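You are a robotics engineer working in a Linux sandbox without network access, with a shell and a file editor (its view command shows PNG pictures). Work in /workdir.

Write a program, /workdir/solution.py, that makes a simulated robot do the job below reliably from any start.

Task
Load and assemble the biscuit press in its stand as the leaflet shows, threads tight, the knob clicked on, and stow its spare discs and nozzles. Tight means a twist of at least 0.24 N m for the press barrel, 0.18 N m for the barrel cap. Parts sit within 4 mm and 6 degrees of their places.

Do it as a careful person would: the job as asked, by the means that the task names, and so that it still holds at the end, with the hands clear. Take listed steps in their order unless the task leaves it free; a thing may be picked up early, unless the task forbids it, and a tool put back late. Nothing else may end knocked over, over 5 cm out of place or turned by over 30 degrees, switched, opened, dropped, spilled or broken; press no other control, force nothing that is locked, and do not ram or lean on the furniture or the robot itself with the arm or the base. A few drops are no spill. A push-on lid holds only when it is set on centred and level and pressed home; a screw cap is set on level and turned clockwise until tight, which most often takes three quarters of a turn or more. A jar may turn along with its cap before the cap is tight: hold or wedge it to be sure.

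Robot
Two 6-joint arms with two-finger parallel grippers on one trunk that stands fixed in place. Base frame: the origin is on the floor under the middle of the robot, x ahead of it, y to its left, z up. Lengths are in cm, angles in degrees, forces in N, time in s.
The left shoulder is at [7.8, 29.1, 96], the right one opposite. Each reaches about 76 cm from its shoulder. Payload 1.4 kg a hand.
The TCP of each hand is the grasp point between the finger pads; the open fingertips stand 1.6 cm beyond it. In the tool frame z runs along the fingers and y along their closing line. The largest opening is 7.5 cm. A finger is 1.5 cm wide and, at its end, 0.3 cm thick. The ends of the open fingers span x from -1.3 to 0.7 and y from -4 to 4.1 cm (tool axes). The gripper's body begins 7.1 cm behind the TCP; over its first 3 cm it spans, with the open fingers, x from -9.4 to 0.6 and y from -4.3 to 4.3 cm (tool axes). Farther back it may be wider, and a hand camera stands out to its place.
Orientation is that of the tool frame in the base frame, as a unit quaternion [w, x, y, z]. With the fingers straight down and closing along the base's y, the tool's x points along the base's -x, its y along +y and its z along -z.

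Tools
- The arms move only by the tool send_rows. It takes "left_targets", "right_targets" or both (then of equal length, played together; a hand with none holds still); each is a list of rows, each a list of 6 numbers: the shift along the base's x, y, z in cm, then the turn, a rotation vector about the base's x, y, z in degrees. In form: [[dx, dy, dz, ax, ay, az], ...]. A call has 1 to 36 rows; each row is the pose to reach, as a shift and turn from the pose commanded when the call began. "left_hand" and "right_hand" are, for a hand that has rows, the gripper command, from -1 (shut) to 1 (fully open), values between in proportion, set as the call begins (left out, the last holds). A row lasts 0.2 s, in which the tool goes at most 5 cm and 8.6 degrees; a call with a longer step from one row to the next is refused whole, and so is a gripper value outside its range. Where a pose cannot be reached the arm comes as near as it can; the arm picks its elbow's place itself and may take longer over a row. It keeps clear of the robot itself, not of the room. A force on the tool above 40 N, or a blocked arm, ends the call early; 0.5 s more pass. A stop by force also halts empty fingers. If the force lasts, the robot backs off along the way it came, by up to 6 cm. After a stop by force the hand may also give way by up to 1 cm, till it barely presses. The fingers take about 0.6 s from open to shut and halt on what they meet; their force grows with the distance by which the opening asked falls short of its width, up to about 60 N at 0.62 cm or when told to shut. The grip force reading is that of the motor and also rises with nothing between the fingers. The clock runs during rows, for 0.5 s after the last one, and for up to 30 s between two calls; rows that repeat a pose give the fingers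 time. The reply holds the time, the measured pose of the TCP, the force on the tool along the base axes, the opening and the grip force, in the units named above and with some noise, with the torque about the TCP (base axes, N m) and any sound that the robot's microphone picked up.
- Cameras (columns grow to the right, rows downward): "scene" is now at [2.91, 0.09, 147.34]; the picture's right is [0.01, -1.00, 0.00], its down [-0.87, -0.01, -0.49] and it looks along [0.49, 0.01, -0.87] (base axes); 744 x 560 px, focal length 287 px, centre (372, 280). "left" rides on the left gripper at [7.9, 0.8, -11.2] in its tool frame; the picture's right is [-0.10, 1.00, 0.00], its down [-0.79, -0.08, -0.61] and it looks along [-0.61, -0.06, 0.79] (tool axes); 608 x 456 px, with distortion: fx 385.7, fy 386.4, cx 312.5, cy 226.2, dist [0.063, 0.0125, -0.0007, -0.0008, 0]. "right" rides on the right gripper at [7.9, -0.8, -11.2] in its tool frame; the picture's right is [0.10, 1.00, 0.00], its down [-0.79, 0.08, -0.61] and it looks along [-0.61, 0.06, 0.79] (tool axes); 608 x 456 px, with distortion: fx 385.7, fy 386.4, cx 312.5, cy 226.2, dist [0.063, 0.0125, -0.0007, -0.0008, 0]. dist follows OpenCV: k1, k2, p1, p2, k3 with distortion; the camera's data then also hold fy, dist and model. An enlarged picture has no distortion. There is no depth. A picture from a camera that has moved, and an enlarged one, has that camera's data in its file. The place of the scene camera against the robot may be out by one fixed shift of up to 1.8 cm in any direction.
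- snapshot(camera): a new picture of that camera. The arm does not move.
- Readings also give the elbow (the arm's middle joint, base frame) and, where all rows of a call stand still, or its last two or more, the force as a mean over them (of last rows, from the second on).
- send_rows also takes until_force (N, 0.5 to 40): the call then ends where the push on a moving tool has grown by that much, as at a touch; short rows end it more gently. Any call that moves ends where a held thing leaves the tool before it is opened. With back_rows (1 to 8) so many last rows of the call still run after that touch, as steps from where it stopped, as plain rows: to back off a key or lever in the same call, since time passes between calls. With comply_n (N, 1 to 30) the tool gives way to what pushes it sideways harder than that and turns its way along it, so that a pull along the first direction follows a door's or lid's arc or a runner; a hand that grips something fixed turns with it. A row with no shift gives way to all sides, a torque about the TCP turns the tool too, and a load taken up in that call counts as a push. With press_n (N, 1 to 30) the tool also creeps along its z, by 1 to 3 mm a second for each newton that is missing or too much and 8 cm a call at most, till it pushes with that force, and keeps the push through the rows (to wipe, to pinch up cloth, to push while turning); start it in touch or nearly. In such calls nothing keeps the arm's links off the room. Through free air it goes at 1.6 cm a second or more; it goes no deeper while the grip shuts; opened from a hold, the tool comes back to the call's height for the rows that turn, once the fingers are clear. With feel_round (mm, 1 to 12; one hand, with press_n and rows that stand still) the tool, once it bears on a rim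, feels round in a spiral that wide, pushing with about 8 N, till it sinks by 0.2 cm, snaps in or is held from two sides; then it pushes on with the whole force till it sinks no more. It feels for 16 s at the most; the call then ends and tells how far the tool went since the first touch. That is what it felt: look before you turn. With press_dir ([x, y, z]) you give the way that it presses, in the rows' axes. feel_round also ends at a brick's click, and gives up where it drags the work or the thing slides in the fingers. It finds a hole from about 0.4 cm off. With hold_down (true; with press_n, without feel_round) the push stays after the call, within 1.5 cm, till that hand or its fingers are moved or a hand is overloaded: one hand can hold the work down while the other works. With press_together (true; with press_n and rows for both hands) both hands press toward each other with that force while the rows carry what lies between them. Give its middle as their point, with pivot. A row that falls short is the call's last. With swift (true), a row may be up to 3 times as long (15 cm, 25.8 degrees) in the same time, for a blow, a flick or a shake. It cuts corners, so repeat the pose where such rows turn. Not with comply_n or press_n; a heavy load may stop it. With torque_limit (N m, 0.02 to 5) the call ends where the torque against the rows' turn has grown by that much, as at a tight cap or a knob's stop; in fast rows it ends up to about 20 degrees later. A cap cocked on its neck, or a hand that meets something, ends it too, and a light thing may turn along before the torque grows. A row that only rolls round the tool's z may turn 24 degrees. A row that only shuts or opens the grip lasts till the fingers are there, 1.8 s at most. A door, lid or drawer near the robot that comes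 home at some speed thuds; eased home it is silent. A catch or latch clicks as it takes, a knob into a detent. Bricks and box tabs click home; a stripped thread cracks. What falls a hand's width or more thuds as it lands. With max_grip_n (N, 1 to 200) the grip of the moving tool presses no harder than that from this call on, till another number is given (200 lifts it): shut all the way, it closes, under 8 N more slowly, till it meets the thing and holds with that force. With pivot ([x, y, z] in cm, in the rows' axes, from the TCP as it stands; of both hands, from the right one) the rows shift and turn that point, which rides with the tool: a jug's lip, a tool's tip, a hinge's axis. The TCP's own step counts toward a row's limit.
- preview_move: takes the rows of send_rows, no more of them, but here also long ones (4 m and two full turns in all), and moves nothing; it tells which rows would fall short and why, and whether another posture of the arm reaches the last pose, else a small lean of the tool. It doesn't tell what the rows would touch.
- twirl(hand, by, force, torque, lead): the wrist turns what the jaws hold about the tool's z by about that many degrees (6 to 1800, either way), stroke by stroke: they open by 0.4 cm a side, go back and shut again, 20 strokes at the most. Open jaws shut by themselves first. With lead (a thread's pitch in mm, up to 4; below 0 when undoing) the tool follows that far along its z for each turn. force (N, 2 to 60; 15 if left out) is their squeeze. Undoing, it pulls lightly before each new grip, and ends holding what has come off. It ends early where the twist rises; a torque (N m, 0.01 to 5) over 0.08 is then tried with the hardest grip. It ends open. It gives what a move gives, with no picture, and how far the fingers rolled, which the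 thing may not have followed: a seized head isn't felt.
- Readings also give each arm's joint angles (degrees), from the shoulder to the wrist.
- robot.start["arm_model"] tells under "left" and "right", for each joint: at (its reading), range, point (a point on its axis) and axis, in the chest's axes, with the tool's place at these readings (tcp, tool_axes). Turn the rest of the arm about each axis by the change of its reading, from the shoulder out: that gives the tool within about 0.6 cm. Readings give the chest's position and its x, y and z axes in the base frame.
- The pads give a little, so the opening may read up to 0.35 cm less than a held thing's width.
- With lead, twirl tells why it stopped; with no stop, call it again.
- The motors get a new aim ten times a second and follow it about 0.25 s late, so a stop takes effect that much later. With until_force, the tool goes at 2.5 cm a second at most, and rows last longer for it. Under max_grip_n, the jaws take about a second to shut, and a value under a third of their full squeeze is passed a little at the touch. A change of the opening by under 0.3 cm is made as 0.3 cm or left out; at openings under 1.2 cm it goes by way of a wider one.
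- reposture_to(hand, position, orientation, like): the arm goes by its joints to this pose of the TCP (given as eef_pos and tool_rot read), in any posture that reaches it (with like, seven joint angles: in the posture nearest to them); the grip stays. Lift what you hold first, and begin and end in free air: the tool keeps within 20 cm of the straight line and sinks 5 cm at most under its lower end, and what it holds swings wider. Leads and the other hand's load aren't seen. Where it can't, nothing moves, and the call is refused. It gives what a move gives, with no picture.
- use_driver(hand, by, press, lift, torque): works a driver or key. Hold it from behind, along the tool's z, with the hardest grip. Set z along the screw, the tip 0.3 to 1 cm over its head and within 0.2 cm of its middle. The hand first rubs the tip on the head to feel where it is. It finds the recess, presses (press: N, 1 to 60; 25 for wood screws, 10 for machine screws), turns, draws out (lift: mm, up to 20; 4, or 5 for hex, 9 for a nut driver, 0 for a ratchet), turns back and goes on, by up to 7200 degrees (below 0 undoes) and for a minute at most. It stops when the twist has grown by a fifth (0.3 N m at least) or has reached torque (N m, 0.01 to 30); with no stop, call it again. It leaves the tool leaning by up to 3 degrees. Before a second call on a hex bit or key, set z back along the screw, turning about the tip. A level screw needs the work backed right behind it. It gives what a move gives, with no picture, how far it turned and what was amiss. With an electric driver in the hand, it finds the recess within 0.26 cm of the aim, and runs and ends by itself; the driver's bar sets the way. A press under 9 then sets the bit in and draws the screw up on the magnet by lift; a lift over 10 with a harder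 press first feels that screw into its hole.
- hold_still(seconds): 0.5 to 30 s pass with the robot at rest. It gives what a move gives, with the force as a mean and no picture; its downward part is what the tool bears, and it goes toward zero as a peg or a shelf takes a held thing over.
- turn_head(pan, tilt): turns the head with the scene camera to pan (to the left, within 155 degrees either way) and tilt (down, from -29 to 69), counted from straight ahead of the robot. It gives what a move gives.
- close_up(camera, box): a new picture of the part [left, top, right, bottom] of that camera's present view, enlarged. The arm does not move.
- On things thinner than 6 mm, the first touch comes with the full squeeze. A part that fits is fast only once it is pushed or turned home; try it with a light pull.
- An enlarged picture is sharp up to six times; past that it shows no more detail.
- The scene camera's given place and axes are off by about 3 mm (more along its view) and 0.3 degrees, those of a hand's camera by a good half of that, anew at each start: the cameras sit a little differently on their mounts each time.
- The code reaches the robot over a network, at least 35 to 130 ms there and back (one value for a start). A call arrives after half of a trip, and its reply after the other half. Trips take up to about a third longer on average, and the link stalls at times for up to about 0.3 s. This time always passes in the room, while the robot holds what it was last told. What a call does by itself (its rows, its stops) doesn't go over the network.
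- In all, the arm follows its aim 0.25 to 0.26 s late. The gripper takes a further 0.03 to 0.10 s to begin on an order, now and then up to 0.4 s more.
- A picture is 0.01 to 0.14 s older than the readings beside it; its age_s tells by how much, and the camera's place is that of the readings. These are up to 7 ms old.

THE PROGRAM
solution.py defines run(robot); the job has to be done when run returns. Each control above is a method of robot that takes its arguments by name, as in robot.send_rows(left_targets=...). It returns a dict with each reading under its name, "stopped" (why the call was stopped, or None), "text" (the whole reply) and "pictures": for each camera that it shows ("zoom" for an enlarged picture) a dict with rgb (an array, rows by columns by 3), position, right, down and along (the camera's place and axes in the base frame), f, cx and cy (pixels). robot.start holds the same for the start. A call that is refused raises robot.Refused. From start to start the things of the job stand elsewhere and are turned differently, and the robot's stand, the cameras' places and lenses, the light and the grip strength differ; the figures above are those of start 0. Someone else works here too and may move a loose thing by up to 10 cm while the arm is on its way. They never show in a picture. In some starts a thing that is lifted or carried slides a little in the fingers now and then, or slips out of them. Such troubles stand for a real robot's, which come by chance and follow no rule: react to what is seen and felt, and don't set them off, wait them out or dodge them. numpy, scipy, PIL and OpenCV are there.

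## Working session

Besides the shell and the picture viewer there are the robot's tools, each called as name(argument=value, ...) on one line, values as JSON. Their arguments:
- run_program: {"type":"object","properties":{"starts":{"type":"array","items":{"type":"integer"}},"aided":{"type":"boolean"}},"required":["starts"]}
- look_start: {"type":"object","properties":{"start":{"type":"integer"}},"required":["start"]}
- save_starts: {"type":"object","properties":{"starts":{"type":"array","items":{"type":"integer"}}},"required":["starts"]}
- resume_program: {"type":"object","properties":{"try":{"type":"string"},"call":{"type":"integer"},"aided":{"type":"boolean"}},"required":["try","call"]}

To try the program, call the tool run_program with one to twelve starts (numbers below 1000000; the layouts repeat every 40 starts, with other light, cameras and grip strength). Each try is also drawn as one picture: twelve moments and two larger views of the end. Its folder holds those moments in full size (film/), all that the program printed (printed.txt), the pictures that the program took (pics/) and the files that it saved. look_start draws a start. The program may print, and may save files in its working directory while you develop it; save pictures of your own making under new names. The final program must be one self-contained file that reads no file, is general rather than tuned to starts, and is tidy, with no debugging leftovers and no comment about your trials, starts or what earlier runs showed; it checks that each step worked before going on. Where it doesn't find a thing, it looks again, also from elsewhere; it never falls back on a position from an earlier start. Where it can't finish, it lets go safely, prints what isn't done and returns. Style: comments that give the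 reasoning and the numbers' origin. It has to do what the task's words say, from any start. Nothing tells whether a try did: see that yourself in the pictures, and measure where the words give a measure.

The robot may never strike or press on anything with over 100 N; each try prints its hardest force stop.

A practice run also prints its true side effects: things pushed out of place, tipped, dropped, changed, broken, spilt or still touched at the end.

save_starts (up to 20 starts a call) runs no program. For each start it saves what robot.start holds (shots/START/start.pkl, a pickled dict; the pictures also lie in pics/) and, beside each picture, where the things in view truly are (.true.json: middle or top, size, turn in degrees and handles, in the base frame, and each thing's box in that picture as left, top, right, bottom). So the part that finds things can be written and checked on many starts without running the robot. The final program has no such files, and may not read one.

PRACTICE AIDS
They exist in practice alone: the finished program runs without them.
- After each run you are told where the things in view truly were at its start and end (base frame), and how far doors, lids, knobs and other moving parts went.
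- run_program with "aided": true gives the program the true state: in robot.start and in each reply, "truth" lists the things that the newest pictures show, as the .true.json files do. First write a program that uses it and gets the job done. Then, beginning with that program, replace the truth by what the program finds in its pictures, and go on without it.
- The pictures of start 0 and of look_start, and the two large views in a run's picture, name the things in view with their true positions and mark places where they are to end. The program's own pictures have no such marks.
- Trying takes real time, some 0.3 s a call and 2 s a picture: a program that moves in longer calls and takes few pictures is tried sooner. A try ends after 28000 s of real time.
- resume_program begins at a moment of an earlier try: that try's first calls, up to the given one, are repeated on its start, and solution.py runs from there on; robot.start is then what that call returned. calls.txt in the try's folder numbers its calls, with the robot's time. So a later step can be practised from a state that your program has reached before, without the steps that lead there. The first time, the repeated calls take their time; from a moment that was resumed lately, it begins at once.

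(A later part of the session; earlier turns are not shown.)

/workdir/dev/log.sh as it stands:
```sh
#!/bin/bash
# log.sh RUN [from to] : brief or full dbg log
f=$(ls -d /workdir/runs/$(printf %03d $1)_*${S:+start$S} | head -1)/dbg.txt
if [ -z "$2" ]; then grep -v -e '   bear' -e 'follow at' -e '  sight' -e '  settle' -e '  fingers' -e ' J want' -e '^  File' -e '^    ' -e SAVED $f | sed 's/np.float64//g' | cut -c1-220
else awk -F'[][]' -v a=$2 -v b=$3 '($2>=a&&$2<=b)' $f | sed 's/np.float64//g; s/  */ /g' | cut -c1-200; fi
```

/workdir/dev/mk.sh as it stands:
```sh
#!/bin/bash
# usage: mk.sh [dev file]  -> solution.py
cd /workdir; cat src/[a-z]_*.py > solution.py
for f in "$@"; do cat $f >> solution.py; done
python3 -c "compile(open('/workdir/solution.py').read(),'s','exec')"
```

```bash
cd /workdir && cat src/f_plan.py src/d_parts.py; cat dev/dbg.py dev/exp11.py
```

```text
# ---------------------------------------------------------------------------
# Planning: how to hold a part, and how to get there without touching anything.
# ---------------------------------------------------------------------------

# Balls (x, y, z, radius) that cover the hand in the tool frame, with a margin on all but the fingers.
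FINGER_BALLS = np.array([(0.55, 0.14, 1.45, 0.16), (-0.6, 0.14, 1.45, 0.16), (0.45, 0.2, 0.6, 0.25), (-1.2, 0.2, 0.6, 0.25),
                         (0.35, 0.3, -0.6, 0.35), (-2.0, 0.3, -0.6, 0.35), (0.1, 0.7, -2.4, 0.7), (-2.8, 0.6, -2.4, 0.7),
                         (-0.3, 1.1, -4.8, 1.1), (-2.4, 1.0, -4.8, 1.1), (-4.5, 0.9, -4.8, 1.1)])
HAND_BALLS = np.array([(x, y, -8.9, 2.6) for x in (-7.7, -4.4, -1.1) for y in (-2.8, 0, 2.8)]
                      + [(x, y, -7.4, 1.0) for x in (-9.2, 0.4) for y in (-4.2, 4.2)]
                      + [(-4.4, 0, -13, 4.5), (-4.4, 0, -18, 5.0), (8.4, 0, -12.2, 2.9), (5.2, 0, -13, 1.8), (2, 0, -13.3, 1.8)])
# The robot's mounting plate overhangs the table. Its front edge, underside and top, as preview_move shows them:
PLATE_EDGE, PLATE_BOTTOM, PLATE_TOP = 16.0, 79.5, 85.5
LEAN = 0.5      # the leaflets lean back by this much for each cm of height


def drawn_up(tool, height):
    """A tool pose raised by so much: straight up or, near the robot, along the fingers and out from under its plate."""
    along = tool[..., :3, 2] / np.minimum(tool[..., 2:3, 2], -0.7)
    return pose(height * np.where(tool[..., :1, 3] < PLATE_EDGE + 8, along, Z)) @ tool


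def hand_balls(opening):
    fingers = FINGER_BALLS + (0, opening / 2, 0, 0)
    return np.vstack([fingers, fingers * (1, -1, 1, 1), HAND_BALLS])


def load_balls(part, hold):
    """Balls round the corners of a part that sits at pose hold in the tool frame."""
    corners = np.vstack([solid.corners[::2] for solid in part.solids] + [Z * part.height / 2])
    return np.c_[apply(hold, corners), np.full(len(corners), 0.05)]


def arm_balls(arm, q, balls):
    """Centres and radii of the hand's balls and of three round the forearm, at each set of joint angles."""
    elbow, wrist, _ = arm.chain(q + arm.error[:6])
    links = np.stack([wrist + share * (elbow - wrist) for share in (0, 0.3, 0.6)], 1) + arm.error[6:9]
    centres = np.concatenate([apply(arm.tool(q), balls[:, :3]), links], 1)
    return centres.reshape(-1, 3), np.tile(np.r_[balls[:, 3], 5.5, 5, 5], len(q))


def gaps_to(body, centres, radii):
    """How far each ball is from a body; only roughly if that is more than 3 cm."""
    local = apply(inv(body.pose), centres)
    gaps = norm(np.maximum(np.maximum(body.corners.min(0) - local, local - body.corners.max(0)), 0), axis=1) - radii
    near = np.flatnonzero(gaps < 3)
    if len(near):
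        exact = np.min([(local[near] @ s.planes[:, :3].T - s.planes[:, 3]).max(1) for s in body.solids], axis=0)
        gaps[near] = np.maximum(exact - radii[near], np.where(gaps[near] > -radii[near], gaps[near], -np.inf))
    return gaps


class Room:
    """Everything a hand has to keep clear of."""
    CELL, CORNER, SHAPE = 0.5, np.array([5.0, -75.0]), (190, 320)       # a map of the table top

    def __init__(self, parts):
        self.parts, self.table = parts, None
        self.backdrop = np.full(self.SHAPE, 50.0)       # distance to the foot of the leaflets and the wall
        self.bare = np.zeros(self.SHAPE)                # distance to the nearest spot that is not bare table
        self.beyond = np.zeros(self.SHAPE)              # distance beyond the table's edge
        self.busy = {}                                  # balls round an arm that stays at its work, by arm

    def look_up(self, chart, xy):
        cells = ((xy - self.CORNER) / self.CELL + 0.5).astype(int)
        return chart[np.clip(cells[..., 0], 0, self.SHAPE[0] - 1), np.clip(cells[..., 1], 0, self.SHAPE[1] - 1)]

    def bodies(self, *left_out):
        return [p for p in self.parts.values() if p.pose is not None and not p.held and p not in left_out]

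    def clearance(self, arm, q, balls, bodies):
        """The least gap between the arm, at each set of joint angles, and the room."""
        centres, radii = arm_balls(arm, q, balls)
        height = centres[:, 2] - self.table
        gaps = np.minimum(height, self.look_up(self.backdrop, centres[:, :2] - np.outer(LEAN * height, (1, 0)))) - radii
        for body in bodies:
            gaps = np.minimum(gaps, gaps_to(body, centres, radii))
        for other in self.busy.keys() - {arm}:
            gaps = np.minimum(gaps, (cdist(centres, self.busy[other][0]) - self.busy[other][1]).min(1) - radii)
        gaps = gaps.reshape(len(q), -1).min(1)
        # The robot keeps 0.5 cm between the hand and its own plate and shoulder, and judges that by the joints' aims.
        for joints in (q, q + arm.error[:6]):
            own = apply(arm.chain(joints)[2], balls[:, :3])
            to_plate = np.hypot(np.maximum(own[..., 0] - PLATE_EDGE, 0), own[..., 2] - own[..., 2].clip(PLATE_BOTTOM, PLATE_TOP))
            own = own - arm.base
            to_shoulder = np.hypot(np.maximum(norm(own[..., :2], axis=-1) - 6.3, 0), own[..., 2] - own[..., 2].clip(-10, 2))
            gaps = np.minimum(gaps, ((np.minimum(to_plate, to_shoulder) - balls[:, 3]).min(1) - 0.6) / 2)
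        return gaps

    def cost(self, arm, poses, balls, bodies, margin=0.6):
        """How awkward each tool pose is: inf if out of reach or colliding, else from 0 up."""
        q = arm.solve(poses.reshape(-1, 4, 4))
        slack = np.nan_to_num(np.minimum(q - LOWEST, HIGHEST - q), nan=-1.0)
        slack[:, 2] -= 22       # near full stretch the elbow has to turn far for the smallest move
        cost, fine = np.full(len(q), np.inf), slack.min(1) > 3
        if fine.any():
            gap = self.clearance(arm, q[fine], balls, bodies)
            low = apply(poses.reshape(-1, 4, 4)[fine], HAND_BALLS[:, :3])[..., 2] - HAND_BALLS[:, 3] - self.table
            cost[fine] = (np.where(gap > 0, 0, np.inf) + (np.clip(1 - gap / margin, 0, 1)) ** 2
                          + np.clip(1 - low.min(1) / 4, 0, 1) * 2      # things of other jobs are up to 4 cm high
                          + (np.clip(1 - slack[fine] / (15, 15, 30, 12, 15, 15), 0, 1) ** 2).sum(1) * 2)
        return cost.reshape(poses.shape[:-2])

    def route(self, arm, goal, balls, bodies):
        """Joint angles that lead to goal clear of the room: straight, or over one or two points higher up."""
        start, scale = arm.joints, np.array([1, 1, 0.8, 0.5, 0.4, 0.25])
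        at_ends = self.clearance(arm, np.array([start, goal]), balls, bodies)

        def passable(points):
            q = np.vstack([np.linspace(a, b, int(np.abs((b - a) * scale).max() / 1.5) + 2) for a, b in zip(points, points[1:])])
            way = np.r_[0, np.cumsum(norm(np.diff(arm.chain(q)[2][:, :3, 3], axis=0), axis=1))]
            needed = np.minimum(1.5, np.minimum(at_ends[0] + 0.25 * way, at_ends[1] + 0.25 * (way[-1] - way)) - 0.2)
            return (self.clearance(arm, q, balls, bodies) > needed).all()

        if passable([start, goal]):
            return [goal]
        random = np.random.default_rng(0)
        for size in (0.5, 1, 2):
            shares = random.uniform(-0.1, 1.1, (60, 1)).clip(0, 1)
            vias = start + shares * (goal - start) + size * random.normal((0, -10, -2, 4, 0, 0), (7, 8, 10, 12, 8, 14), (60, 6))
            vias = np.vstack([vias] + [arm.solve(lifted(arm.tool(q), size * h)) for q in (start, goal) for h in (4, 7, 10)])
            vias = vias[((vias > LOWEST + (2, 2, 22, 2, 2, 2)) & (vias < HIGHEST - 2)).all(1)]
            vias = vias[self.clearance(arm, vias, balls, bodies) > 1.5] if len(vias) else vias
            firsts = [v for v in vias if passable([start, v, v])]
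            options = [[v] for v in firsts] + [[v, w] for v in firsts[-12:] for w in vias[-12:]]
            options.sort(key=lambda o: norm(np.diff([start, *o, goal], axis=0) * scale, axis=1).sum() + 10 * len(o))
            for option in options:
                if passable([start, *option, goal]):
                    return [*option, goal]
        return None


def rim_grips(part, tilt, heights=None):
    """Tool poses in a part's frame that close across its axis, tilted about the closing line by up to so
    many degrees from straight down its axis. Returns them, a cost that prefers deep grips, and the opening."""
    R = about(2, 90) @ about(1, np.arange(-tilt, tilt + 1, 7.5)) @ DOWN        # closing along x, across the ring's flats
    grips, costs = [], []
    for height in heights or [part.grip]:
        for share in (1, 0.6, 0.3) if part.reach > 0.5 and height == part.grip else (1,):
            # The pads widen backward, so the middle of a deep grip lies behind the TCP.
            grips.append(pose(Z * height + R @ (np.array([0.3, 0, 1]) * part.reach * share - TIP), R))
            costs.append(np.full(len(R), 3 * (1 - share) + (height != part.grip)))
    return np.concatenate(grips), np.concatenate(costs), part.width


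def face_grips(disc):
    """Tool poses in a disc's frame that pinch it by its faces, the tips 0.3 cm short of its centre."""
    R = np.array([about(1, -90) @ about(2, turn) for turn in (90, -90)])
    return pose(Z * disc.grip - R @ (TIP + 0.3 * Z), R), np.zeros(2), disc.height


def likenesses(part):
    """The turns after which a part is the same: about its axis and, if it is two-sided, end over end."""
    spins = upright((0, 0, 0), np.arange(0, 360, part.period or 10))
    return np.concatenate([spins, spins @ pose(Z * part.height, about(0, 180))]) if part.two_sided else spins

# ---------------------------------------------------------------------------
# The things of the job. Sizes are measured from enlarged camera pictures. A
# part's z axis points up as it sits in the press; its origin is at its foot.
# ---------------------------------------------------------------------------

BOARD = 2.2     # the stand's top face, above the table
SOCKET, SLOTS, PEGS = (-5.8, 0), ((2.5, 2.4), (2.5, -2.4)), ((8.3, 2.4), (8.3, -2.4))
PEDESTAL, BLOCK_SLOTS = (-3.8, 0), ((3.5, 2.2), (3.5, -2.2))
DISC_RADIUS = 2.2


def slot_walls(x, y, floor):
    return [wall for side in (-1, 1) for wall in (
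        block("wood", (x, y + side * 0.55, floor + 0.8), (5.4, 0.4, 1.6)),
        block("wood", (x + side * 2.465, y, floor + 0.8), (0.47, 0.7, 1.6)))]


def stand_solids():
    hexagon = dict(bore=2.87, at=SOCKET, sides=6, bore_sides=6)
    solids = [block("wood", (0, 0, BOARD - 0.9), (20.96, 9.5, 1.8)),
              turned("wood", BOARD, BOARD + 0.6, 3.52, edges="b", **hexagon),
              turned("grey", BOARD + 0.6, BOARD + 0.62, 3.52, edges="t", **hexagon)]
    for slot, peg in zip(SLOTS, PEGS):
        solids += slot_walls(*slot, BOARD) + [turned("wood", BOARD, BOARD + 0.8, 0.83, at=peg),
                                              turned("wood", BOARD + 0.8, BOARD + 1.17, 0.83, 0.55, at=peg, edges="ft")]
    return solids


def block_solids():
    return [block("wood", (0, 0, 0.6), (14, 8, 1.2)), turned("wood", 1.2, 2.2, 1.3, at=PEDESTAL, edges=""),
            *slot_walls(*BLOCK_SLOTS[0], 1.2), *slot_walls(*BLOCK_SLOTS[1], 1.2)]


def finger_solids(opening):
    """Both fingers and the gripper's body, in the tool frame. A finger is a tapering plate,
    given by z, front edge, back edge and thickness of five sections."""
    sections = ((1.6, 0.68, -0.69, 0.15), (-1.09, 0.57, -2.68, 0.74), (-2.56, 0.72, -3.56, 1.16),
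                (-4.52, 0.7, -4.77, 2.01), (-6.2, 0.7, -6.5, 2.4))
    solids = [block("black", (-4.3, 0, -9), (10.4, 18, 5.8))]
    solids[0].lines = []
    for side in (-1, 1):
        corners = np.array([[(x, side * (opening / 2 + 0.04 + y), z) for x, y in ((front, thick), (back, 0), (front, 0), (back, 0.5 * thick))]
                            for z, front, back, thick in sections])
        for k in range(4):
            solids.append(hull("black", corners[k:k + 2].reshape(-1, 3)))
            # The edges that stand out against the table as the hand's camera sees them.
            solids[-1].lines = [corners[k:k + 2, 0]] * (k < 3) + [corners[k:k + 2, 1]] * (k < 2) + [corners[0, 1:3]] * (k == 0)
    return solids


class Part(Body):
    """colour: the material to search for, and mark: its height on the part.
    grip: height on the axis that the pads close on; reach: how far the fingertips go past that point.
    width: the opening there; squeeze: the grip force in N; give: how much less the opening may read.
    period: the turn about z after which the part looks the same (0 if it is round)."""

    def __init__(self, name, solids, colour, mark, grip=0.0, reach=0.0, width=0.0, squeeze=25, give=0.4, period=0, two_sided=False):
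        super().__init__(solids, None)
        self.name, self.colour, self.mark, self.period, self.two_sided = name, colour, mark, period, two_sided
        self.grip, self.reach, self.width, self.squeeze, self.give = grip, reach, width, squeeze, give
        self.height, self.radius = self.corners[:, 2].max(), norm(self.corners[:, :2], axis=1).max()
        self.laid_out = pose()      # how it lies on the table at the start
        self.carrier = None         # what it lies on, if that is not the table
        self.seat = None            # its pose in the stand's frame, once it is in place
        self.not_at = []            # places where a close look did not find it
        self.done = False           # whether its step of the leaflet is finished

    @property
    def middle(self):
        return apply(self.pose, Z * self.height / 2)

    @property
    def tilt(self):
        return angle(self.pose[:3, 2], Z)


def make_parts():
    def disc(colour):
        return Part(f"{colour} disc", [turned(colour, 0, 0.4, DISC_RADIUS - 0.02)], colour, 0.4, 0.2, 0.2, 4.4, two_sided=True)

    def nozzle(name):
        return Part(name, [turned("mirror", 0, 1.29, 1.25, edges="bf"), turned("mirror", 1.29, 3.8, 1.25, 0.55, bore=0.44, edges="ft"),
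                           turned("black", 3.7, 3.78, 0.44, edges="")], "steel", 2.6, 0.9, 0.55, 2.5)

    parts = [
        Part("stand", stand_solids(), "wood", BOARD, period=360),
        Part("drying block", block_solids(), "wood", 1.2, period=360),
        Part("saucer", [turned("white", 0, 1.1, 2.8, 4.2, bore=2.6, edges="t")], "white", 0.8),
        Part("ring", [turned("teal", 0, 0.4, 2.8, bore=1.8, sides=6), turned("teal", 0.4, 1.6, 2.8, bore=2.3, sides=6)],
             "teal", 1.2, 1.3, 0.35, 5.6, period=60),
        Part("cap", [turned("teal", 0, 1.5, 2.7, bore=0.48)], "teal", 1.2, 0.9, 0.6, 5.4),
        Part("barrel", [turned("glass", 0.01, 9.99, 2.2, bore=2.0, edges="f"), turned("teal", 1.3, 2.0, 2.23, bore=2.15, edges="bt"),
                        *(turned("thread", z, z + 0.57, 2.25, bore=2.16, edges="bt") for z in (0, 9.43))],
             "teal", 1.65, 8.6, 1.0, 4.4),
        # Soft food keeps a dent from about 7 N on, and a light grip comes out 2 to 3 N harder than asked.
        Part("dough", [turned("dough", 0, 1.2, 1.67, 1.75, edges="bf"), turned("dough", 1.2, 3.65, 1.75, edges="f"),
                       turned("dough", 3.65, 4.85, 1.75, 1.67, edges="ft")],
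             "dough", 3.5, 3.3, 0.8, 3.5, squeeze=3, give=1.0, two_sided=True),
        Part("plunger", [turned("white", 0, 0.67, 1.9), turned("mirror", 0.67, 9.07, 0.4, edges="ft"),
                         turned("mirror", 9.07, 9.2, 0.4, 0.28, edges="t")], "white", 0.6, 8.0, 1.2, 0.8),
        Part("knob", [turned("white", 0, 1.57, 1.0, 1.1, edges="bf"), turned("white", 1.57, 2.55, 1.8),
                      turned("white", 2.55, 2.9, 1.8, 1.55, edges="ft")], "white", 2.5, 2.1, 0.8, 3.6),
        disc("red"), disc("blue"), disc("yellow"), nozzle("first nozzle"), nozzle("second nozzle")]
    parts = {part.name: part for part in parts}
    parts["barrel"].laid_out, parts["dough"].laid_out = resting_poses(parts["barrel"])[1], pose(0.4 * Z)
    for name in ("saucer", "red disc", "blue disc", "yellow disc"):     # found by way of the dough and the drying block
        parts[name].laid_out = None
        parts["dough" if name == "saucer" else name].carrier = parts["saucer" if name == "saucer" else "drying block"]
    return parts


def on_edge(x, y, floor):
    """A disc standing in a slot that runs along x."""
    return pose((x, y + 0.2, floor + DISC_RADIUS), about(0, 90))


def resting_poses(part):
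    """The ways a round part can lie on a flat top at the origin: one for each long edge of its profile."""
    radii = part.corners[:, 0] if part.period else norm(part.corners[:, :2], axis=1)
    profile = np.c_[np.r_[radii, -radii], np.tile(part.corners[:, 2], 2)].round(3)
    outline, poses = ConvexHull(profile), []
    lengths = norm(np.diff(profile[outline.simplices], axis=1)[:, 0], axis=1)
    for length, (out, up, offset) in sorted(zip(lengths, outline.equations), key=lambda edge: -edge[0]):
        if out > -1e-6 and length > 0.9 and not (part.two_sided and up > 0.99):
            R = about(1, np.degrees(np.arctan2(out, -up)))
            if all(angle(R[:, 2], T[:3, 2]) > 8 for T in poses):
                poses.append(pose((-R[0, 2] * part.mark, 0, -offset), R))
    return sorted(poses, key=lambda T: -T[2, 2])

# ---- development wrappers ----
import pickle,time,os,traceback,sys,glob
exec(open('/workdir/dev/draw.py').read())
np.set_printoptions(precision=2,suppress=True,linewidth=200)
LOGF=open('dbg.txt','w'); CALLS=[0]; W=[None]; FITS=[]; TIMES={}; T0=time.time()
_print=print
def dbg(*a): _print(f'[{CALLS[0]}]',*a,file=LOGF,flush=True)
_call=Link.call
def call(self,control,**k):
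    t0=time.time(); r=_call(self,control,**k); TIMES[control]=TIMES.get(control,np.zeros(2))+(1,time.time()-t0)
    if control!='preview_move': CALLS[0]+=1
    if r.get('stopped') or 'sound' in r.get('text','').lower() or 'hear' in r.get('text','').lower(): dbg('TEXT',control,r.get('stopped'),[l for l in r['text'].split('\n') if not l.startswith(('left_','right_','chest','head','t:'))])
    return r
Link.call=call
def wrapfit(name):
    f=getattr(World,name)
    def g(self,arm,picture,*a,**k):
        del FITS[:]; n=0; r=f(self,arm,picture,*a,**k)
        ft=max(FITS[n:],key=lambda x:x.score) if FITS[n:] else None
        if ft is not None:
            dbg(' ',name,getattr(ft.body,'name','?'),r,f'sc {ft.score:.2f} col {ft.colour_share(0):.2f} seen {ft.seen:.0f} cam',ft.state[:6],'body',ft.state[6:])
            if name!='sight_fingers':
                cv2.imwrite(f'ov/{CALLS[0]:04d}.png',np.asarray(picture.shot['rgb'])[...,::-1])
                pickle.dump(dict(shot={k:v for k,v in picture.shot.items() if k!='rgb'},hue=self.hues[arm.name],start=ft.start,prior=ft.prior,state=ft.state,score=ft.score,truth=self.link.reading.get('truth'),stand=self.stand.pose,result=(r,ft.body.pose),name=ft.body.name,held=ft.body.held,opening=arm.opening,
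                    others=[(getattr(b,'name','hand'),b.pose,b.held) for b in ft.others]),open(f"ov/{CALLS[0]:04d}_{len(picture.__dict__.get('dbgfits',[]))}.pkl",'wb'))
            picture.__dict__.setdefault('dbgfits',[]).append(ft)
            cv2.imwrite(f'ov/{CALLS[0]:04d}_{arm.name[0]}.jpg',overlay(picture.dbgfits,1.5,crop=False)[...,::-1])
        del FITS[:]
        return r
    setattr(World,name,g)
os.makedirs('ov',exist_ok=True)
_refine=Fit.refine
def refine(self):
    _refine(self); FITS.append(self); del FITS[:-40]; return self
Fit.refine=refine
wrapfit('sight'); wrapfit('sight_fingers'); wrapfit('sight_load')
VERB=[False]; JV=[False]
_follow=Arm.follow
def follow(self,path,*a,**k):
    q0=self.joints; r=_follow(self,path,*a,**k)
    if VERB[0]: dbg('   follow at',(self.tool()@self.hold)[:3,3] if self.load else apply(self.tool(),TIP),'miss',step_between(self.tool(),self.tool(path[-1])),'F',self.read('contact_force'))
    if JV[0]: dbg('   J want',path[-1]-q0,'miss',path[-1]-self.joints,'drag',self.drag[0],self.drag[1])
    return r
Arm.follow=follow
_settle=Arm.settle
def settle(self,T,point=TIP,*a,**k):
    c=CALLS[0]; _settle(self,T,point,*a,**k); dbg('  settle',CALLS[0]-c,'calls, miss',apply(T,point)-apply(self.tool(),point),step_between(self.tool(),T)[3:])
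Arm.settle=settle
_sf=Arm.set_fingers
def sf(self,o,*a,**k):
    _sf(self,o,*a,**k); dbg('  fingers',o,'->',self.opening,self.read('finger_force'))
Arm.set_fingers=sf
def save(w,tag):
    st=dict(calls=CALLS[0],hues=w.hues,room={k:v for k,v in w.room.__dict__.items() if k not in('parts','busy')},overview=(w.overview.shot,w.overview.table_hue),
        parts={n:{k:(v.name if k=='carrier' and v else v) for k,v in p.__dict__.items() if k in('pose','seat','held','carrier','laid_out','done','not_at')} for n,p in w.parts.items()},
        arms=[{k:(v.name if k=='load' and v else v) for k,v in a.__dict__.items() if k!='link'} for a in w.arms],
        extra={k:v for k,v in w.__dict__.items() if isinstance(v,(int,float,set,bool,np.ndarray))})
    pickle.dump(st,open(f'state_{CALLS[0]}.pkl','wb')); dbg('SAVED',tag)
def restore(cls,robot,path):
    st=pickle.load(open(path,'rb'))
    pics=robot.start.get('pictures',{})
    for n in('left','right'): pics.setdefault(n,st['overview'][0])
    robot.start['pictures']=pics
    for k,v in (('chest position',[0.02,-0.02,96.0]),): robot.start.setdefault(k,v)
    w=cls(robot); w.hues=st['hues']; w.room.__dict__.update(st['room']); w.overview=Picture(*st['overview']); CALLS[0]=st['calls']; w.__dict__.update(st['extra'])
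    for n,d in st['parts'].items(): w.parts[n].__dict__.update(d); w.parts[n].carrier=w.parts.get(d.get('carrier'))
    for a,d in zip(w.arms,st['arms']):
        a.__dict__.update(d); a.load=w.parts[d['load']] if d['load'] else None
    return w

def begin(cls,robot):
    if robot.start['t']>0:
        path=open('/workdir/dev/resume.txt').read().strip(); return restore(cls,robot,glob.glob('/workdir/runs/'+path)[0])
    w=cls(robot); w.survey(); dbg({n:(p.middle.round(1).tolist() if p.pose is not None else None) for n,p in w.parts.items()}); save(w,'survey'); return w
def tr(r,names):
    return ' '.join(f"{t['name'][-6:]}{t['centre']}y{t['yaw']:.0f}t{t['tilt']}" for t in r.get('truth',[]) if any(n in t['name'] for n in names))
def wraplog(cls,name,verb=False,show=lambda r:r):
    f=getattr(cls,name)
    def g(self,*a,**k):
        old=VERB[0]; VERB[0]=verb or old; t=time.process_time()
        try: r=f(self,*a,**k)
        finally: VERB[0]=old
        dbg(name,show(r),f'{time.process_time()-t:.1f}s'); return r
    setattr(cls,name,g)
wraplog(Handler,'lower',True); wraplog(Job,'stroke'); wraplog(Job,'turning_range',show=lambda r:(r[0].name,angle(r[1][:3,2],-Z),r[2]))
wraplog(Job,'take',show=lambda r:(r[0].arm.name,round(r[0].cost,1),'tilt',angle((r[0].target@r[0].grip)[:3,2],-Z).round()))
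_bd=Arm.bear_down
def bd(self,path,force,**k):
    r=_bd(self,path,force,**k); dbg('   bear',force,'z',self.tool()[2,3].round(2),'lag',(path[-1]-self.joints)[5].round(2),'F',self.read('contact_force'),'M',self.read('moment')); return r
Arm.bear_down=bd
def print(*a): _print(*a); dbg('PRINT',*a)
wraplog(World,'look_round',show=lambda r:{n[:6]:(p.middle.round().astype(int).tolist() if p.pose is not None else None) for n,p in W[0].parts.items() if p.seat is None}); wraplog(World,'find_missing',show=lambda r:[p.name for p in W[0].missing()]); wraplog(Job,'push_knob')
_co=Job.carry_out
def co(self,step):
    _co(self,step)
    dbg('DONE',step.name,f"t={self.link.reading['t']:.0f}",tr(self.link.reading,[step.name.split()[-1]])); save(self,step.name)
Job.carry_out=co
_ss=Job.sight_seated
def ss(self,arm,picture,part):
    e=part.pose; del FITS[:]; r=_ss(self,arm,picture,part)
    if part.name in('dough','red disc'): cv2.imwrite(f'ov/{CALLS[0]:04d}.png',np.asarray(picture.shot['rgb'])[...,::-1])
    dbg('seated?',part.name,None if r is None else ((apply(r,Z*part.grip)-apply(e,Z*part.grip)),angle(e[:3,2],r[:3,2]).round(1)),np.array([f.score for f in FITS]) if FITS else ''); return r
Job.sight_seated=ss
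_run=run; _Job=Job
def run(robot):
    global Job
    def make(robot):
        w=W[0]=begin(_Job,robot); w.survey=lambda:None; return w
    Job=make
    try: _run(robot)
    except Exception: dbg(traceback.format_exc())
    dbg('TIMES',{k:v.round().tolist() for k,v in TIMES.items()},'cpu',round(time.process_time()),'wall',round(time.time()-T0))
    if W[0]:
        try:
            r=W[0].link.call('snapshot',camera='scene'); cv2.imwrite('end.png',np.asarray(W[0].enlarged(W[0].stand.middle+(4,0,0),(12,16)).shot['rgb'])[...,::-1])
        except Exception: pass
```

```bash
cd /workdir && dev/mk.sh dev/dbg.py dev/exp11.py && df -h /workdir | tail -1 && free -m
```

```text
/dev/vda        252G  2.8G   79G   4% /
               total        used        free      shared  buff/cache   available
Mem:            3984         326        3501          13         383        3658
Swap:              0           0           0
```

run_program(starts=[4,19,8,38,3,12], aided=true)

```text
start 4: the program ran to its end; ended at 1190 s after 556 calls; force stops 0; side effects: none; picture: runs/046_start4/film.png
truly, at the start (base frame, cm): press stand middle [50.5, 6.6, 74.9], turned -82.0 degrees; six-sided end ring middle [37.1, 24.0, 73.8], turned 4.0 degrees; pattern disc middle [49.0, -12.6, 75.4], turned -93.0 degrees; pattern disc middle [50.7, -20.0, 76.4], turned -93.0 degrees; pattern disc middle [46.3, -19.8, 76.4], turned -93.0 degrees; chilled dough roll middle [32.1, 11.0, 75.9], turned 88.0 degrees; plunger middle [31.0, 0.3, 77.6], turned 73.0 degrees; piping nozzle middle [37.7, 2.1, 74.9], turned -46.0 degrees; piping nozzle middle [39.0, -15.8, 74.9], turned 63.0 degrees; press barrel middle [57.5, 29.3, 75.3], turned 35.0 degrees; barrel cap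 middle [44.5, 35.0, 73.7], turned 112.0 degrees; plunger knob middle [54.3, 43.1, 74.4], turned -98.0 degrees; saucer middle [32.1, 11.0, 73.6], turned 88.0 degrees; drying block middle [48.8, -16.4, 74.4], turned -93.0 degrees; leaflet middle [68.4, 3.0, 86.3], turned -89.0 degrees; pineapple biscuit middle [32.4, 53.6, 74.5], turned -70.0 degrees
truly, at the end (base frame, cm): press stand middle [49.7, 6.8, 74.9], turned -88.0 degrees; six-sided end ring middle [49.5, 12.7, 76.0], turned 150.0 degrees; pattern disc middle [49.5, 12.7, 75.8], turned -54.0 degrees; pattern disc middle [50.7, -20.0, 76.4], turned -93.0 degrees; pattern disc middle [46.3, -19.8, 76.4], turned -93.0 degrees; chilled dough roll middle [49.6, 12.5, 78.5], turned 172.0 degrees; plunger middle [49.5, 12.7, 85.6], turned -104.0 degrees; piping nozzle middle [37.7, 2.1, 74.9], turned -46.0 degrees; piping nozzle middle [39.0, -15.8, 74.9], turned 63.0 degrees; press barrel middle [49.5, 12.7, 81.0], turned 70.0 degrees; barrel cap middle [49.5, 12.7, 85.8], turned -57.0 degrees; plunger knob middle [49.6, 12.8, 90.6], turned 88.0 degrees; pineapple biscuit middle [32.4, 53.6, 74.5], turned -70.0 degrees; pineapple biscuit middle [32.4, 59.5, 74.5], turned -110.0 degrees; pineapple biscuit middle [38.2, 53.6, 74.5], turned 170.0 degrees; biscuit sheet middle [35.3, 59.5, 73.4], turned -90.0 degrees
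At the knob: the right arm was stopped: stopped in row 3 (right hand): the arm was blocked; the commanded pose is now the measured one.
At the plunger: no hand can take the plunger where it lies.
At the plunger: no hand can take the plunger where it lies.
At the plunger: no hand can take the plunger where it lies.
At the plunger: no hand can take the plunger where it lies.
At the plunger: no hand can take the plunger where it lies.
At the plunger: no hand can take the plunger where it lies.
Not done: plunger, knob, blue disc, yellow disc, first nozzle, second nozzle.

start 19: the program ran to its end; ended at 852 s after 458 calls; force stops 0; side effects: none; picture: runs/046_start19/film.png
truly, at the start (base frame, cm): press stand middle [30.1, -0.8, 74.9], turned -93.0 degrees; six-sided end ring middle [20.1, 13.2, 73.8], turned 3.0 degrees; pattern disc middle [37.1, -16.3, 75.4], turned -91.0 degrees; pattern disc middle [39.0, -23.6, 76.4], turned -91.0 degrees; pattern disc middle [34.6, -23.5, 76.4], turned -91.0 degrees; chilled dough roll middle [17.4, -1.2, 75.9], turned 81.0 degrees; plunger middle [35.2, 14.2, 77.6], turned 5.0 degrees; piping nozzle middle [23.7, -27.6, 74.9], turned 96.0 degrees; piping nozzle middle [19.1, -19.5, 74.9], turned 81.0 degrees; press barrel middle [39.1, 23.8, 75.3], turned -81.0 degrees; barrel cap middle [27.9, 27.2, 73.7], turned -177.0 degrees; plunger knob middle [18.0, 24.6, 74.4], turned -145.0 degrees; saucer middle [17.4, -1.2, 73.6], turned 81.0 degrees; drying block middle [37.0, -20.1, 74.4], turned -91.0 degrees; leaflet middle [53.5, -1.0, 86.3], turned -90.0 degrees; pineapple biscuit middle [23.2, 48.6, 74.5], turned 170.0 degrees
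truly, at the end (base frame, cm): press stand middle [30.1, -0.7, 74.9], turned -93.0 degrees; six-sided end ring middle [30.5, 5.0, 76.0], turned 27.0 degrees; pattern disc middle [30.5, 4.9, 75.8], turned -135.0 degrees; pattern disc middle [39.0, -23.6, 76.4], turned -91.0 degrees; pattern disc middle [34.6, -23.5, 76.4], turned -91.0 degrees; chilled dough roll middle [17.4, -1.2, 75.9], turned 81.0 degrees; plunger middle [35.2, 14.2, 77.6], turned 5.0 degrees; piping nozzle middle [23.7, -27.6, 74.9], turned 96.0 degrees; piping nozzle middle [19.1, -19.5, 74.9], turned 81.0 degrees; press barrel middle [30.5, 5.0, 81.0], turned -35.0 degrees; barrel cap middle [27.9, 27.2, 73.7], turned -177.0 degrees; plunger knob middle [18.0, 24.6, 74.4], turned -145.0 degrees; pineapple biscuit middle [23.2, 48.6, 74.5], turned 170.0 degrees; pineapple biscuit middle [23.2, 54.5, 74.5], turned 130.0 degrees; pineapple biscuit middle [17.3, 54.5, 74.5], turned -110.0 degrees; biscuit sheet middle [20.3, 54.5, 73.4], turned -90.0 degrees
At the barrel: the barrel does not go in.
At the dough: the left hand does not get where it should.
At the dough: the left hand does not get where it should.
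At the dough: the left hand does not get where it should.
At the dough: the left hand does not get where it should.
At the dough: the left hand does not get where it should.
At the dough: the left hand does not get where it should.
Not done: dough, plunger, cap, knob, blue disc, yellow disc, first nozzle, second nozzle.

start 8: the program ran to its end; ended at 917 s after 375 calls; force stops 0; side effects: none; picture: runs/046_start8/film.png
truly, at the start (base frame, cm): press stand middle [44.8, -3.7, 74.9], turned 94.0 degrees; six-sided end ring middle [25.9, 16.3, 73.8], turned -47.0 degrees; pattern disc middle [42.0, -22.7, 75.4], turned -93.0 degrees; pattern disc middle [43.6, -30.1, 76.4], turned -93.0 degrees; pattern disc middle [39.2, -29.8, 76.4], turned -93.0 degrees; chilled dough roll middle [33.7, 4.0, 75.9], turned 91.0 degrees; plunger middle [27.8, 32.1, 77.6], turned 160.0 degrees; piping nozzle middle [29.4, -17.0, 74.9], turned -151.0 degrees; piping nozzle middle [36.1, -8.5, 74.9], turned 72.0 degrees; press barrel middle [50.8, 27.8, 75.3], turned 173.0 degrees; barrel cap middle [39.1, 19.2, 73.7], turned -4.0 degrees; plunger knob middle [42.0, 11.9, 74.4], turned 178.0 degrees; drying block middle [41.7, -26.5, 74.4], turned -93.0 degrees; saucer middle [33.7, 4.0, 73.6], turned 91.0 degrees; leaflet middle [62.6, -9.4, 86.3], turned -92.0 degrees; pineapple biscuit middle [27.4, 43.6, 74.5], turned -70.0 degrees
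truly, at the end (base frame, cm): press stand middle [44.8, -3.7, 74.9], turned 94.0 degrees; six-sided end ring middle [45.1, -9.5, 76.0], turned -26.0 degrees; pattern disc middle [45.2, -9.4, 75.8], turned -67.0 degrees; pattern disc middle [43.6, -30.1, 76.4], turned -93.0 degrees; pattern disc middle [39.2, -29.8, 76.4], turned -93.0 degrees; chilled dough roll middle [33.7, 4.0, 75.9], turned 91.0 degrees; plunger middle [27.8, 32.1, 77.6], turned 160.0 degrees; piping nozzle middle [29.4, -17.0, 74.9], turned -151.0 degrees; piping nozzle middle [36.1, -8.5, 74.9], turned 72.0 degrees; press barrel middle [50.8, 27.8, 75.3], turned 173.0 degrees; barrel cap middle [39.1, 19.2, 73.7], turned -4.0 degrees; plunger knob middle [42.0, 11.9, 74.4], turned 178.0 degrees; pineapple biscuit middle [27.4, 49.5, 74.5], turned -110.0 degrees; pineapple biscuit middle [27.4, 43.6, 74.5], turned -70.0 degrees; pineapple biscuit middle [27.4, 55.4, 74.5], turned -150.0 degrees; pineapple biscuit middle [33.2, 49.5, 74.5], turned 130.0 degrees
At the red disc: the red disc is not seen in its place.
At the red disc: the red disc is nowhere to be seen.
At the red disc: the red disc is nowhere to be seen.
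At the red disc: the red disc is nowhere to be seen.
At the red disc: the red disc is nowhere to be seen.
At the red disc: the red disc is nowhere to be seen.
Not done: red disc, barrel, dough, plunger, cap, knob, blue disc, yellow disc, first nozzle, second nozzle.

start 38: the program ran to its end; ended at 1204 s after 432 calls; force stops 0; side effects: none; picture: runs/046_start38/film.png
truly, at the start (base frame, cm): press stand middle [54.3, -6.8, 74.9], turned -79.0 degrees; six-sided end ring middle [38.3, -8.5, 73.8], turned 123.0 degrees; pattern disc middle [46.4, -27.2, 75.4], turned -98.0 degrees; pattern disc middle [47.4, -34.8, 76.4], turned -98.0 degrees; pattern disc middle [43.0, -34.1, 76.4], turned -98.0 degrees; chilled dough roll middle [39.1, 1.4, 75.9], turned 90.0 degrees; plunger middle [45.4, 29.5, 77.6], turned 105.0 degrees; piping nozzle middle [59.4, -26.6, 74.9], turned 31.0 degrees; piping nozzle middle [35.9, -17.1, 74.9], turned -16.0 degrees; press barrel middle [50.3, 11.9, 75.3], turned -146.0 degrees; barrel cap middle [37.6, 26.3, 73.7], turned 137.0 degrees; plunger knob middle [59.3, 26.6, 74.4], turned -168.0 degrees; saucer middle [39.1, 1.4, 73.6], turned 90.0 degrees; drying block middle [45.8, -31.0, 74.4], turned -98.0 degrees; pineapple biscuit middle [37.4, 43.6, 74.5], turned -70.0 degrees; pineapple biscuit middle [43.2, 43.6, 74.5], turned 170.0 degrees
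truly, at the end (base frame, cm): press stand middle [54.3, -6.8, 74.9], turned -79.0 degrees; six-sided end ring middle [53.2, -1.0, 76.0], turned 41.0 degrees; pattern disc middle [53.2, -1.0, 75.8], turned -171.0 degrees; pattern disc middle [47.4, -34.8, 76.4], turned -98.0 degrees; pattern disc middle [43.0, -34.1, 76.4], turned -98.0 degrees; chilled dough roll middle [39.1, 1.4, 75.9], turned 90.0 degrees; plunger middle [45.4, 29.5, 77.6], turned 105.0 degrees; piping nozzle middle [59.4, -26.6, 74.9], turned 31.0 degrees; piping nozzle middle [35.9, -17.1, 74.9], turned -16.0 degrees; press barrel middle [58.2, 2.8, 77.4], turned 128.0 degrees; barrel cap middle [37.6, 26.3, 73.7], turned 137.0 degrees; plunger knob middle [59.3, 26.6, 74.4], turned -168.0 degrees; pineapple biscuit middle [37.4, 49.5, 74.5], turned -110.0 degrees; pineapple biscuit middle [37.4, 43.6, 74.5], turned -70.0 degrees; pineapple biscuit middle [37.4, 55.4, 74.5], turned -150.0 degrees; biscuit sheet middle [40.3, 49.5, 73.4], turned -90.0 degrees
At the barrel: the barrel is not seen in its place.
At the barrel: the barrel is nowhere to be seen.
At the barrel: the barrel is nowhere to be seen.
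At the barrel: the barrel is nowhere to be seen.
At the barrel: the barrel is nowhere to be seen.
At the barrel: the barrel is nowhere to be seen.
Not done: barrel, dough, plunger, cap, knob, blue disc, yellow disc, first nozzle, second nozzle.

start 3: the program ran to its end; ended at 1603 s after 497 calls; force stops 0; side effects: none; picture: runs/046_start3/film.png
truly, at the start (base frame, cm): press stand middle [35.5, -1.5, 74.9], turned 83.0 degrees; six-sided end ring middle [27.5, 24.7, 73.8], turned -46.0 degrees; pattern disc middle [36.5, -21.9, 75.4], turned -86.0 degrees; pattern disc middle [39.1, -29.0, 76.4], turned -86.0 degrees; pattern disc middle [34.7, -29.3, 76.4], turned -86.0 degrees; chilled dough roll middle [22.6, -1.0, 75.9], turned 96.0 degrees; plunger middle [20.2, 13.8, 77.6], turned -3.0 degrees; piping nozzle middle [28.1, -32.6, 74.9], turned -27.0 degrees; piping nozzle middle [37.6, -36.4, 74.9], turned 91.0 degrees; press barrel middle [54.8, 24.3, 75.3], turned -87.0 degrees; barrel cap middle [43.1, 21.8, 73.7], turned 58.0 degrees; plunger knob middle [22.0, -22.5, 74.4], turned -5.0 degrees; drying block middle [36.7, -25.7, 74.4], turned -86.0 degrees; saucer middle [22.6, -1.0, 73.6], turned 96.0 degrees; leaflet middle [55.7, -6.0, 86.3], turned -88.0 degrees; pineapple biscuit middle [28.2, 43.6, 74.5], turned 170.0 degrees
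truly, at the end (base frame, cm): press stand middle [35.6, -1.5, 74.9], turned 83.0 degrees; six-sided end ring middle [33.0, 17.5, 73.8], turned -39.0 degrees; pattern disc middle [33.1, 17.6, 73.6], turned -7.0 degrees; pattern disc middle [39.1, -29.0, 76.4], turned -86.0 degrees; pattern disc middle [34.7, -29.3, 76.4], turned -86.0 degrees; chilled dough roll middle [22.6, -1.0, 75.9], turned 96.0 degrees; plunger middle [20.2, 13.8, 77.6], turned -3.0 degrees; piping nozzle middle [28.1, -32.6, 74.9], turned -27.0 degrees; piping nozzle middle [37.6, -36.4, 74.9], turned 91.0 degrees; press barrel middle [33.0, 17.5, 79.4], turned 35.0 degrees; barrel cap middle [43.1, 21.8, 73.7], turned 58.0 degrees; plunger knob middle [22.0, -22.5, 74.4], turned -5.0 degrees; pineapple biscuit middle [22.4, 49.5, 74.5], turned -110.0 degrees; pineapple biscuit middle [22.4, 43.6, 74.5], turned -70.0 degrees; pineapple biscuit middle [28.2, 49.5, 74.5], turned 130.0 degrees; pineapple biscuit middle [28.2, 43.6, 74.5], turned 170.0 degrees
At the barrel: the ring is not seen in its place.
At the ring: the ring is nowhere to be seen.
At the ring: the ring is nowhere to be seen.
At the ring: the ring is nowhere to be seen.
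At the ring: the ring is nowhere to be seen.
At the ring: the ring is nowhere to be seen.
At the ring: the ring is nowhere to be seen.
Not done: ring, barrel, dough, plunger, cap, knob, blue disc, yellow disc, first nozzle, second nozzle.

start 12: the program ran to its end; ended at 1486 s after 777 calls; force stops 0; side effects: none; picture: runs/046_start12/film.png
truly, at the start (base frame, cm): press stand middle [53.5, -7.7, 74.9], turned -83.0 degrees; six-sided end ring middle [70.8, 20.1, 73.8], turned 93.0 degrees; pattern disc middle [51.1, -26.1, 75.4], turned -107.0 degrees; pattern disc middle [50.9, -33.7, 76.4], turned -107.0 degrees; pattern disc middle [46.7, -32.4, 76.4], turned -107.0 degrees; chilled dough roll middle [41.2, 0.3, 75.9], turned 92.0 degrees; plunger middle [56.1, 13.2, 77.6], turned 69.0 degrees; piping nozzle middle [38.3, -15.9, 74.9], turned 35.0 degrees; piping nozzle middle [60.6, -21.9, 74.9], turned 72.0 degrees; press barrel middle [55.5, 29.0, 75.3], turned 84.0 degrees; barrel cap middle [47.3, 17.3, 73.7], turned -111.0 degrees; plunger knob middle [38.1, 23.4, 74.4], turned 178.0 degrees; pineapple biscuit middle [37.4, 43.6, 74.5], turned -70.0 degrees; pineapple biscuit middle [37.4, 49.5, 74.5], turned -110.0 degrees; pineapple biscuit middle [37.4, 55.4, 74.5], turned -150.0 degrees; biscuit sheet middle [40.3, 49.5, 73.4], turned -90.0 degrees
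truly, at the end (base frame, cm): press stand middle [53.3, -7.7, 74.9], turned -82.0 degrees; six-sided end ring middle [52.5, -2.0, 76.0], turned -22.0 degrees; pattern disc middle [52.5, -2.0, 75.8], turned -133.0 degrees; pattern disc middle [51.2, -10.7, 77.4], turned -79.0 degrees; pattern disc middle [56.2, -9.7, 77.4], turned -81.0 degrees; chilled dough roll middle [52.6, -2.1, 78.5], turned -13.0 degrees; plunger middle [52.5, -2.1, 85.6], turned 120.0 degrees; piping nozzle middle [57.0, -15.5, 77.1], turned 33.0 degrees; piping nozzle middle [52.2, -16.2, 77.1], turned 90.0 degrees; press barrel middle [52.5, -2.0, 81.0], turned -128.0 degrees; barrel cap middle [52.5, -2.0, 85.8], turned -50.0 degrees; plunger knob middle [52.5, -2.1, 90.5], turned 135.0 degrees; pineapple biscuit middle [37.4, 49.5, 74.5], turned -110.0 degrees; pineapple biscuit middle [37.4, 43.6, 74.5], turned -70.0 degrees; pineapple biscuit middle [37.4, 55.4, 74.5], turned -150.0 degrees; biscuit sheet middle [40.3, 49.5, 73.4], turned -90.0 degrees
At the red disc: the red disc is not seen in its place.
At the knob: the fingers did not close on the knob.
The press is assembled.
```

```bash
cd /workdir && S=4 dev/log.sh 46 | grep -v -e stroke -e look_round -e find_missing | tail -42
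```

```text
[207] TEXT send_rows stopped in row 8 (left hand): the torque grew by the amount asked; the commanded pose is now the measured one ["left joints allow a turn about the tool's z of: [200.0, -40.0]", 'stopped in row 8 (lef
[213] seated? barrel (array([-0.2 , -0.14, -0.05]), (0.7)) 
[213] DONE barrel t=467 barrel[49.5, 12.6, 81.0]y69t0 el cap[44.5, 35.0, 73.7]y112t0
[221] take ('left', (0.2), 'tilt', (8.0)) 0.5s
[239] lower -0.4536634946447009 0.1s
[242] seated? dough (array([0., 0., 0.]), (0.0)) 
[242] DONE dough t=518 h roll[49.6, 12.6, 78.5]y171t0
[251] take ('left', (0.5), 'tilt', (15.0)) 0.4s
[281] lower -0.026445115076398906 0.2s
[284] seated? plunger (array([-0.07, -0.11, -0.03]), (0.4)) 
[284] DONE plunger t=596 lunger[49.4, 12.5, 85.6]y-105t0 r knob[54.3, 43.1, 74.4]y-98t0
[294] take ('left', (0.6), 'tilt', (8.0)) 0.5s
[311] lower 0.03889487211766607 0.1s
[314] seated? cap (array([-0.06,  0.01,  0.06]), (0.8)) 
[314] turning_range ('left', (7.500000000870506), 180.0) 0.0s
[381] seated? cap (array([-0.13, -0.04,  0.02]), (0.7)) 
[381] DONE cap t=829 el cap[49.5, 12.6, 85.8]y-58t0
[390] take ('left', (0.3), 'tilt', (8.0)) 0.3s
[402] lower -0.002158956762912112 0.0s
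[405] seated? knob (array([-0.04, -0.06, -0.18]), (7.2)) 
[407] seated? knob (array([-0.29,  0.01, -0.09]), (10.0)) 
[409] seated? knob (array([-0.16,  0.1 , -0.05]), (2.2)) 
[428] lower 0.3119046973408075 0.0s
[438] lower 1.2649134604295824 0.0s
[443] TEXT send_rows stopped in row 3 (right hand): the arm was blocked; the commanded pose is now the measured one ["right joints allow a turn about the tool's z of: [50.0, -10.0]", 'stops so far: 1', 'stopped in row 3 
[450] PRINT At the knob: the right arm was stopped: stopped in row 3 (right hand): the arm was blocked; the commanded pose is now the measured one.
[463] seated? plunger None 
[465] seated? plunger None 
[466] seated? knob (array([-0.18,  0.26, -0.14]), (4.6)) 
[501] PRINT At the plunger: no hand can take the plunger where it lies.
[511] seated? barrel (array([ 0.2 ,  0.17, -0.19]), (0.9)) 
[511] PRINT At the plunger: no hand can take the plunger where it lies.
[521] seated? barrel (array([ 0.2 ,  0.18, -0.19]), (1.0)) 
[521] PRINT At the plunger: no hand can take the plunger where it lies.
[531] seated? barrel (array([ 0.21,  0.16, -0.18]), (0.9)) 
[531] PRINT At the plunger: no hand can take the plunger where it lies.
[541] seated? barrel (array([ 0.21,  0.19, -0.21]), (1.0)) 
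[541] PRINT At the plunger: no hand can take the plunger where it lies.
[551] seated? barrel (array([ 0.15,  0.14, -0.15]), (0.6)) 
[551] PRINT At the plunger: no hand can take the plunger where it lies.
[554] PRINT Not done: plunger, knob, blue disc, yellow disc, first nozzle, second nozzle.
[554] TIMES {'send_rows': [425.0, 1295.0], 'turn_head': [1.0, 1.0], 'snapshot': [98.0, 92.0], 'close_up': [28.0, 23.0], 'reposture_to': [2.0, 4.0]} cpu 72 wall 1496
```

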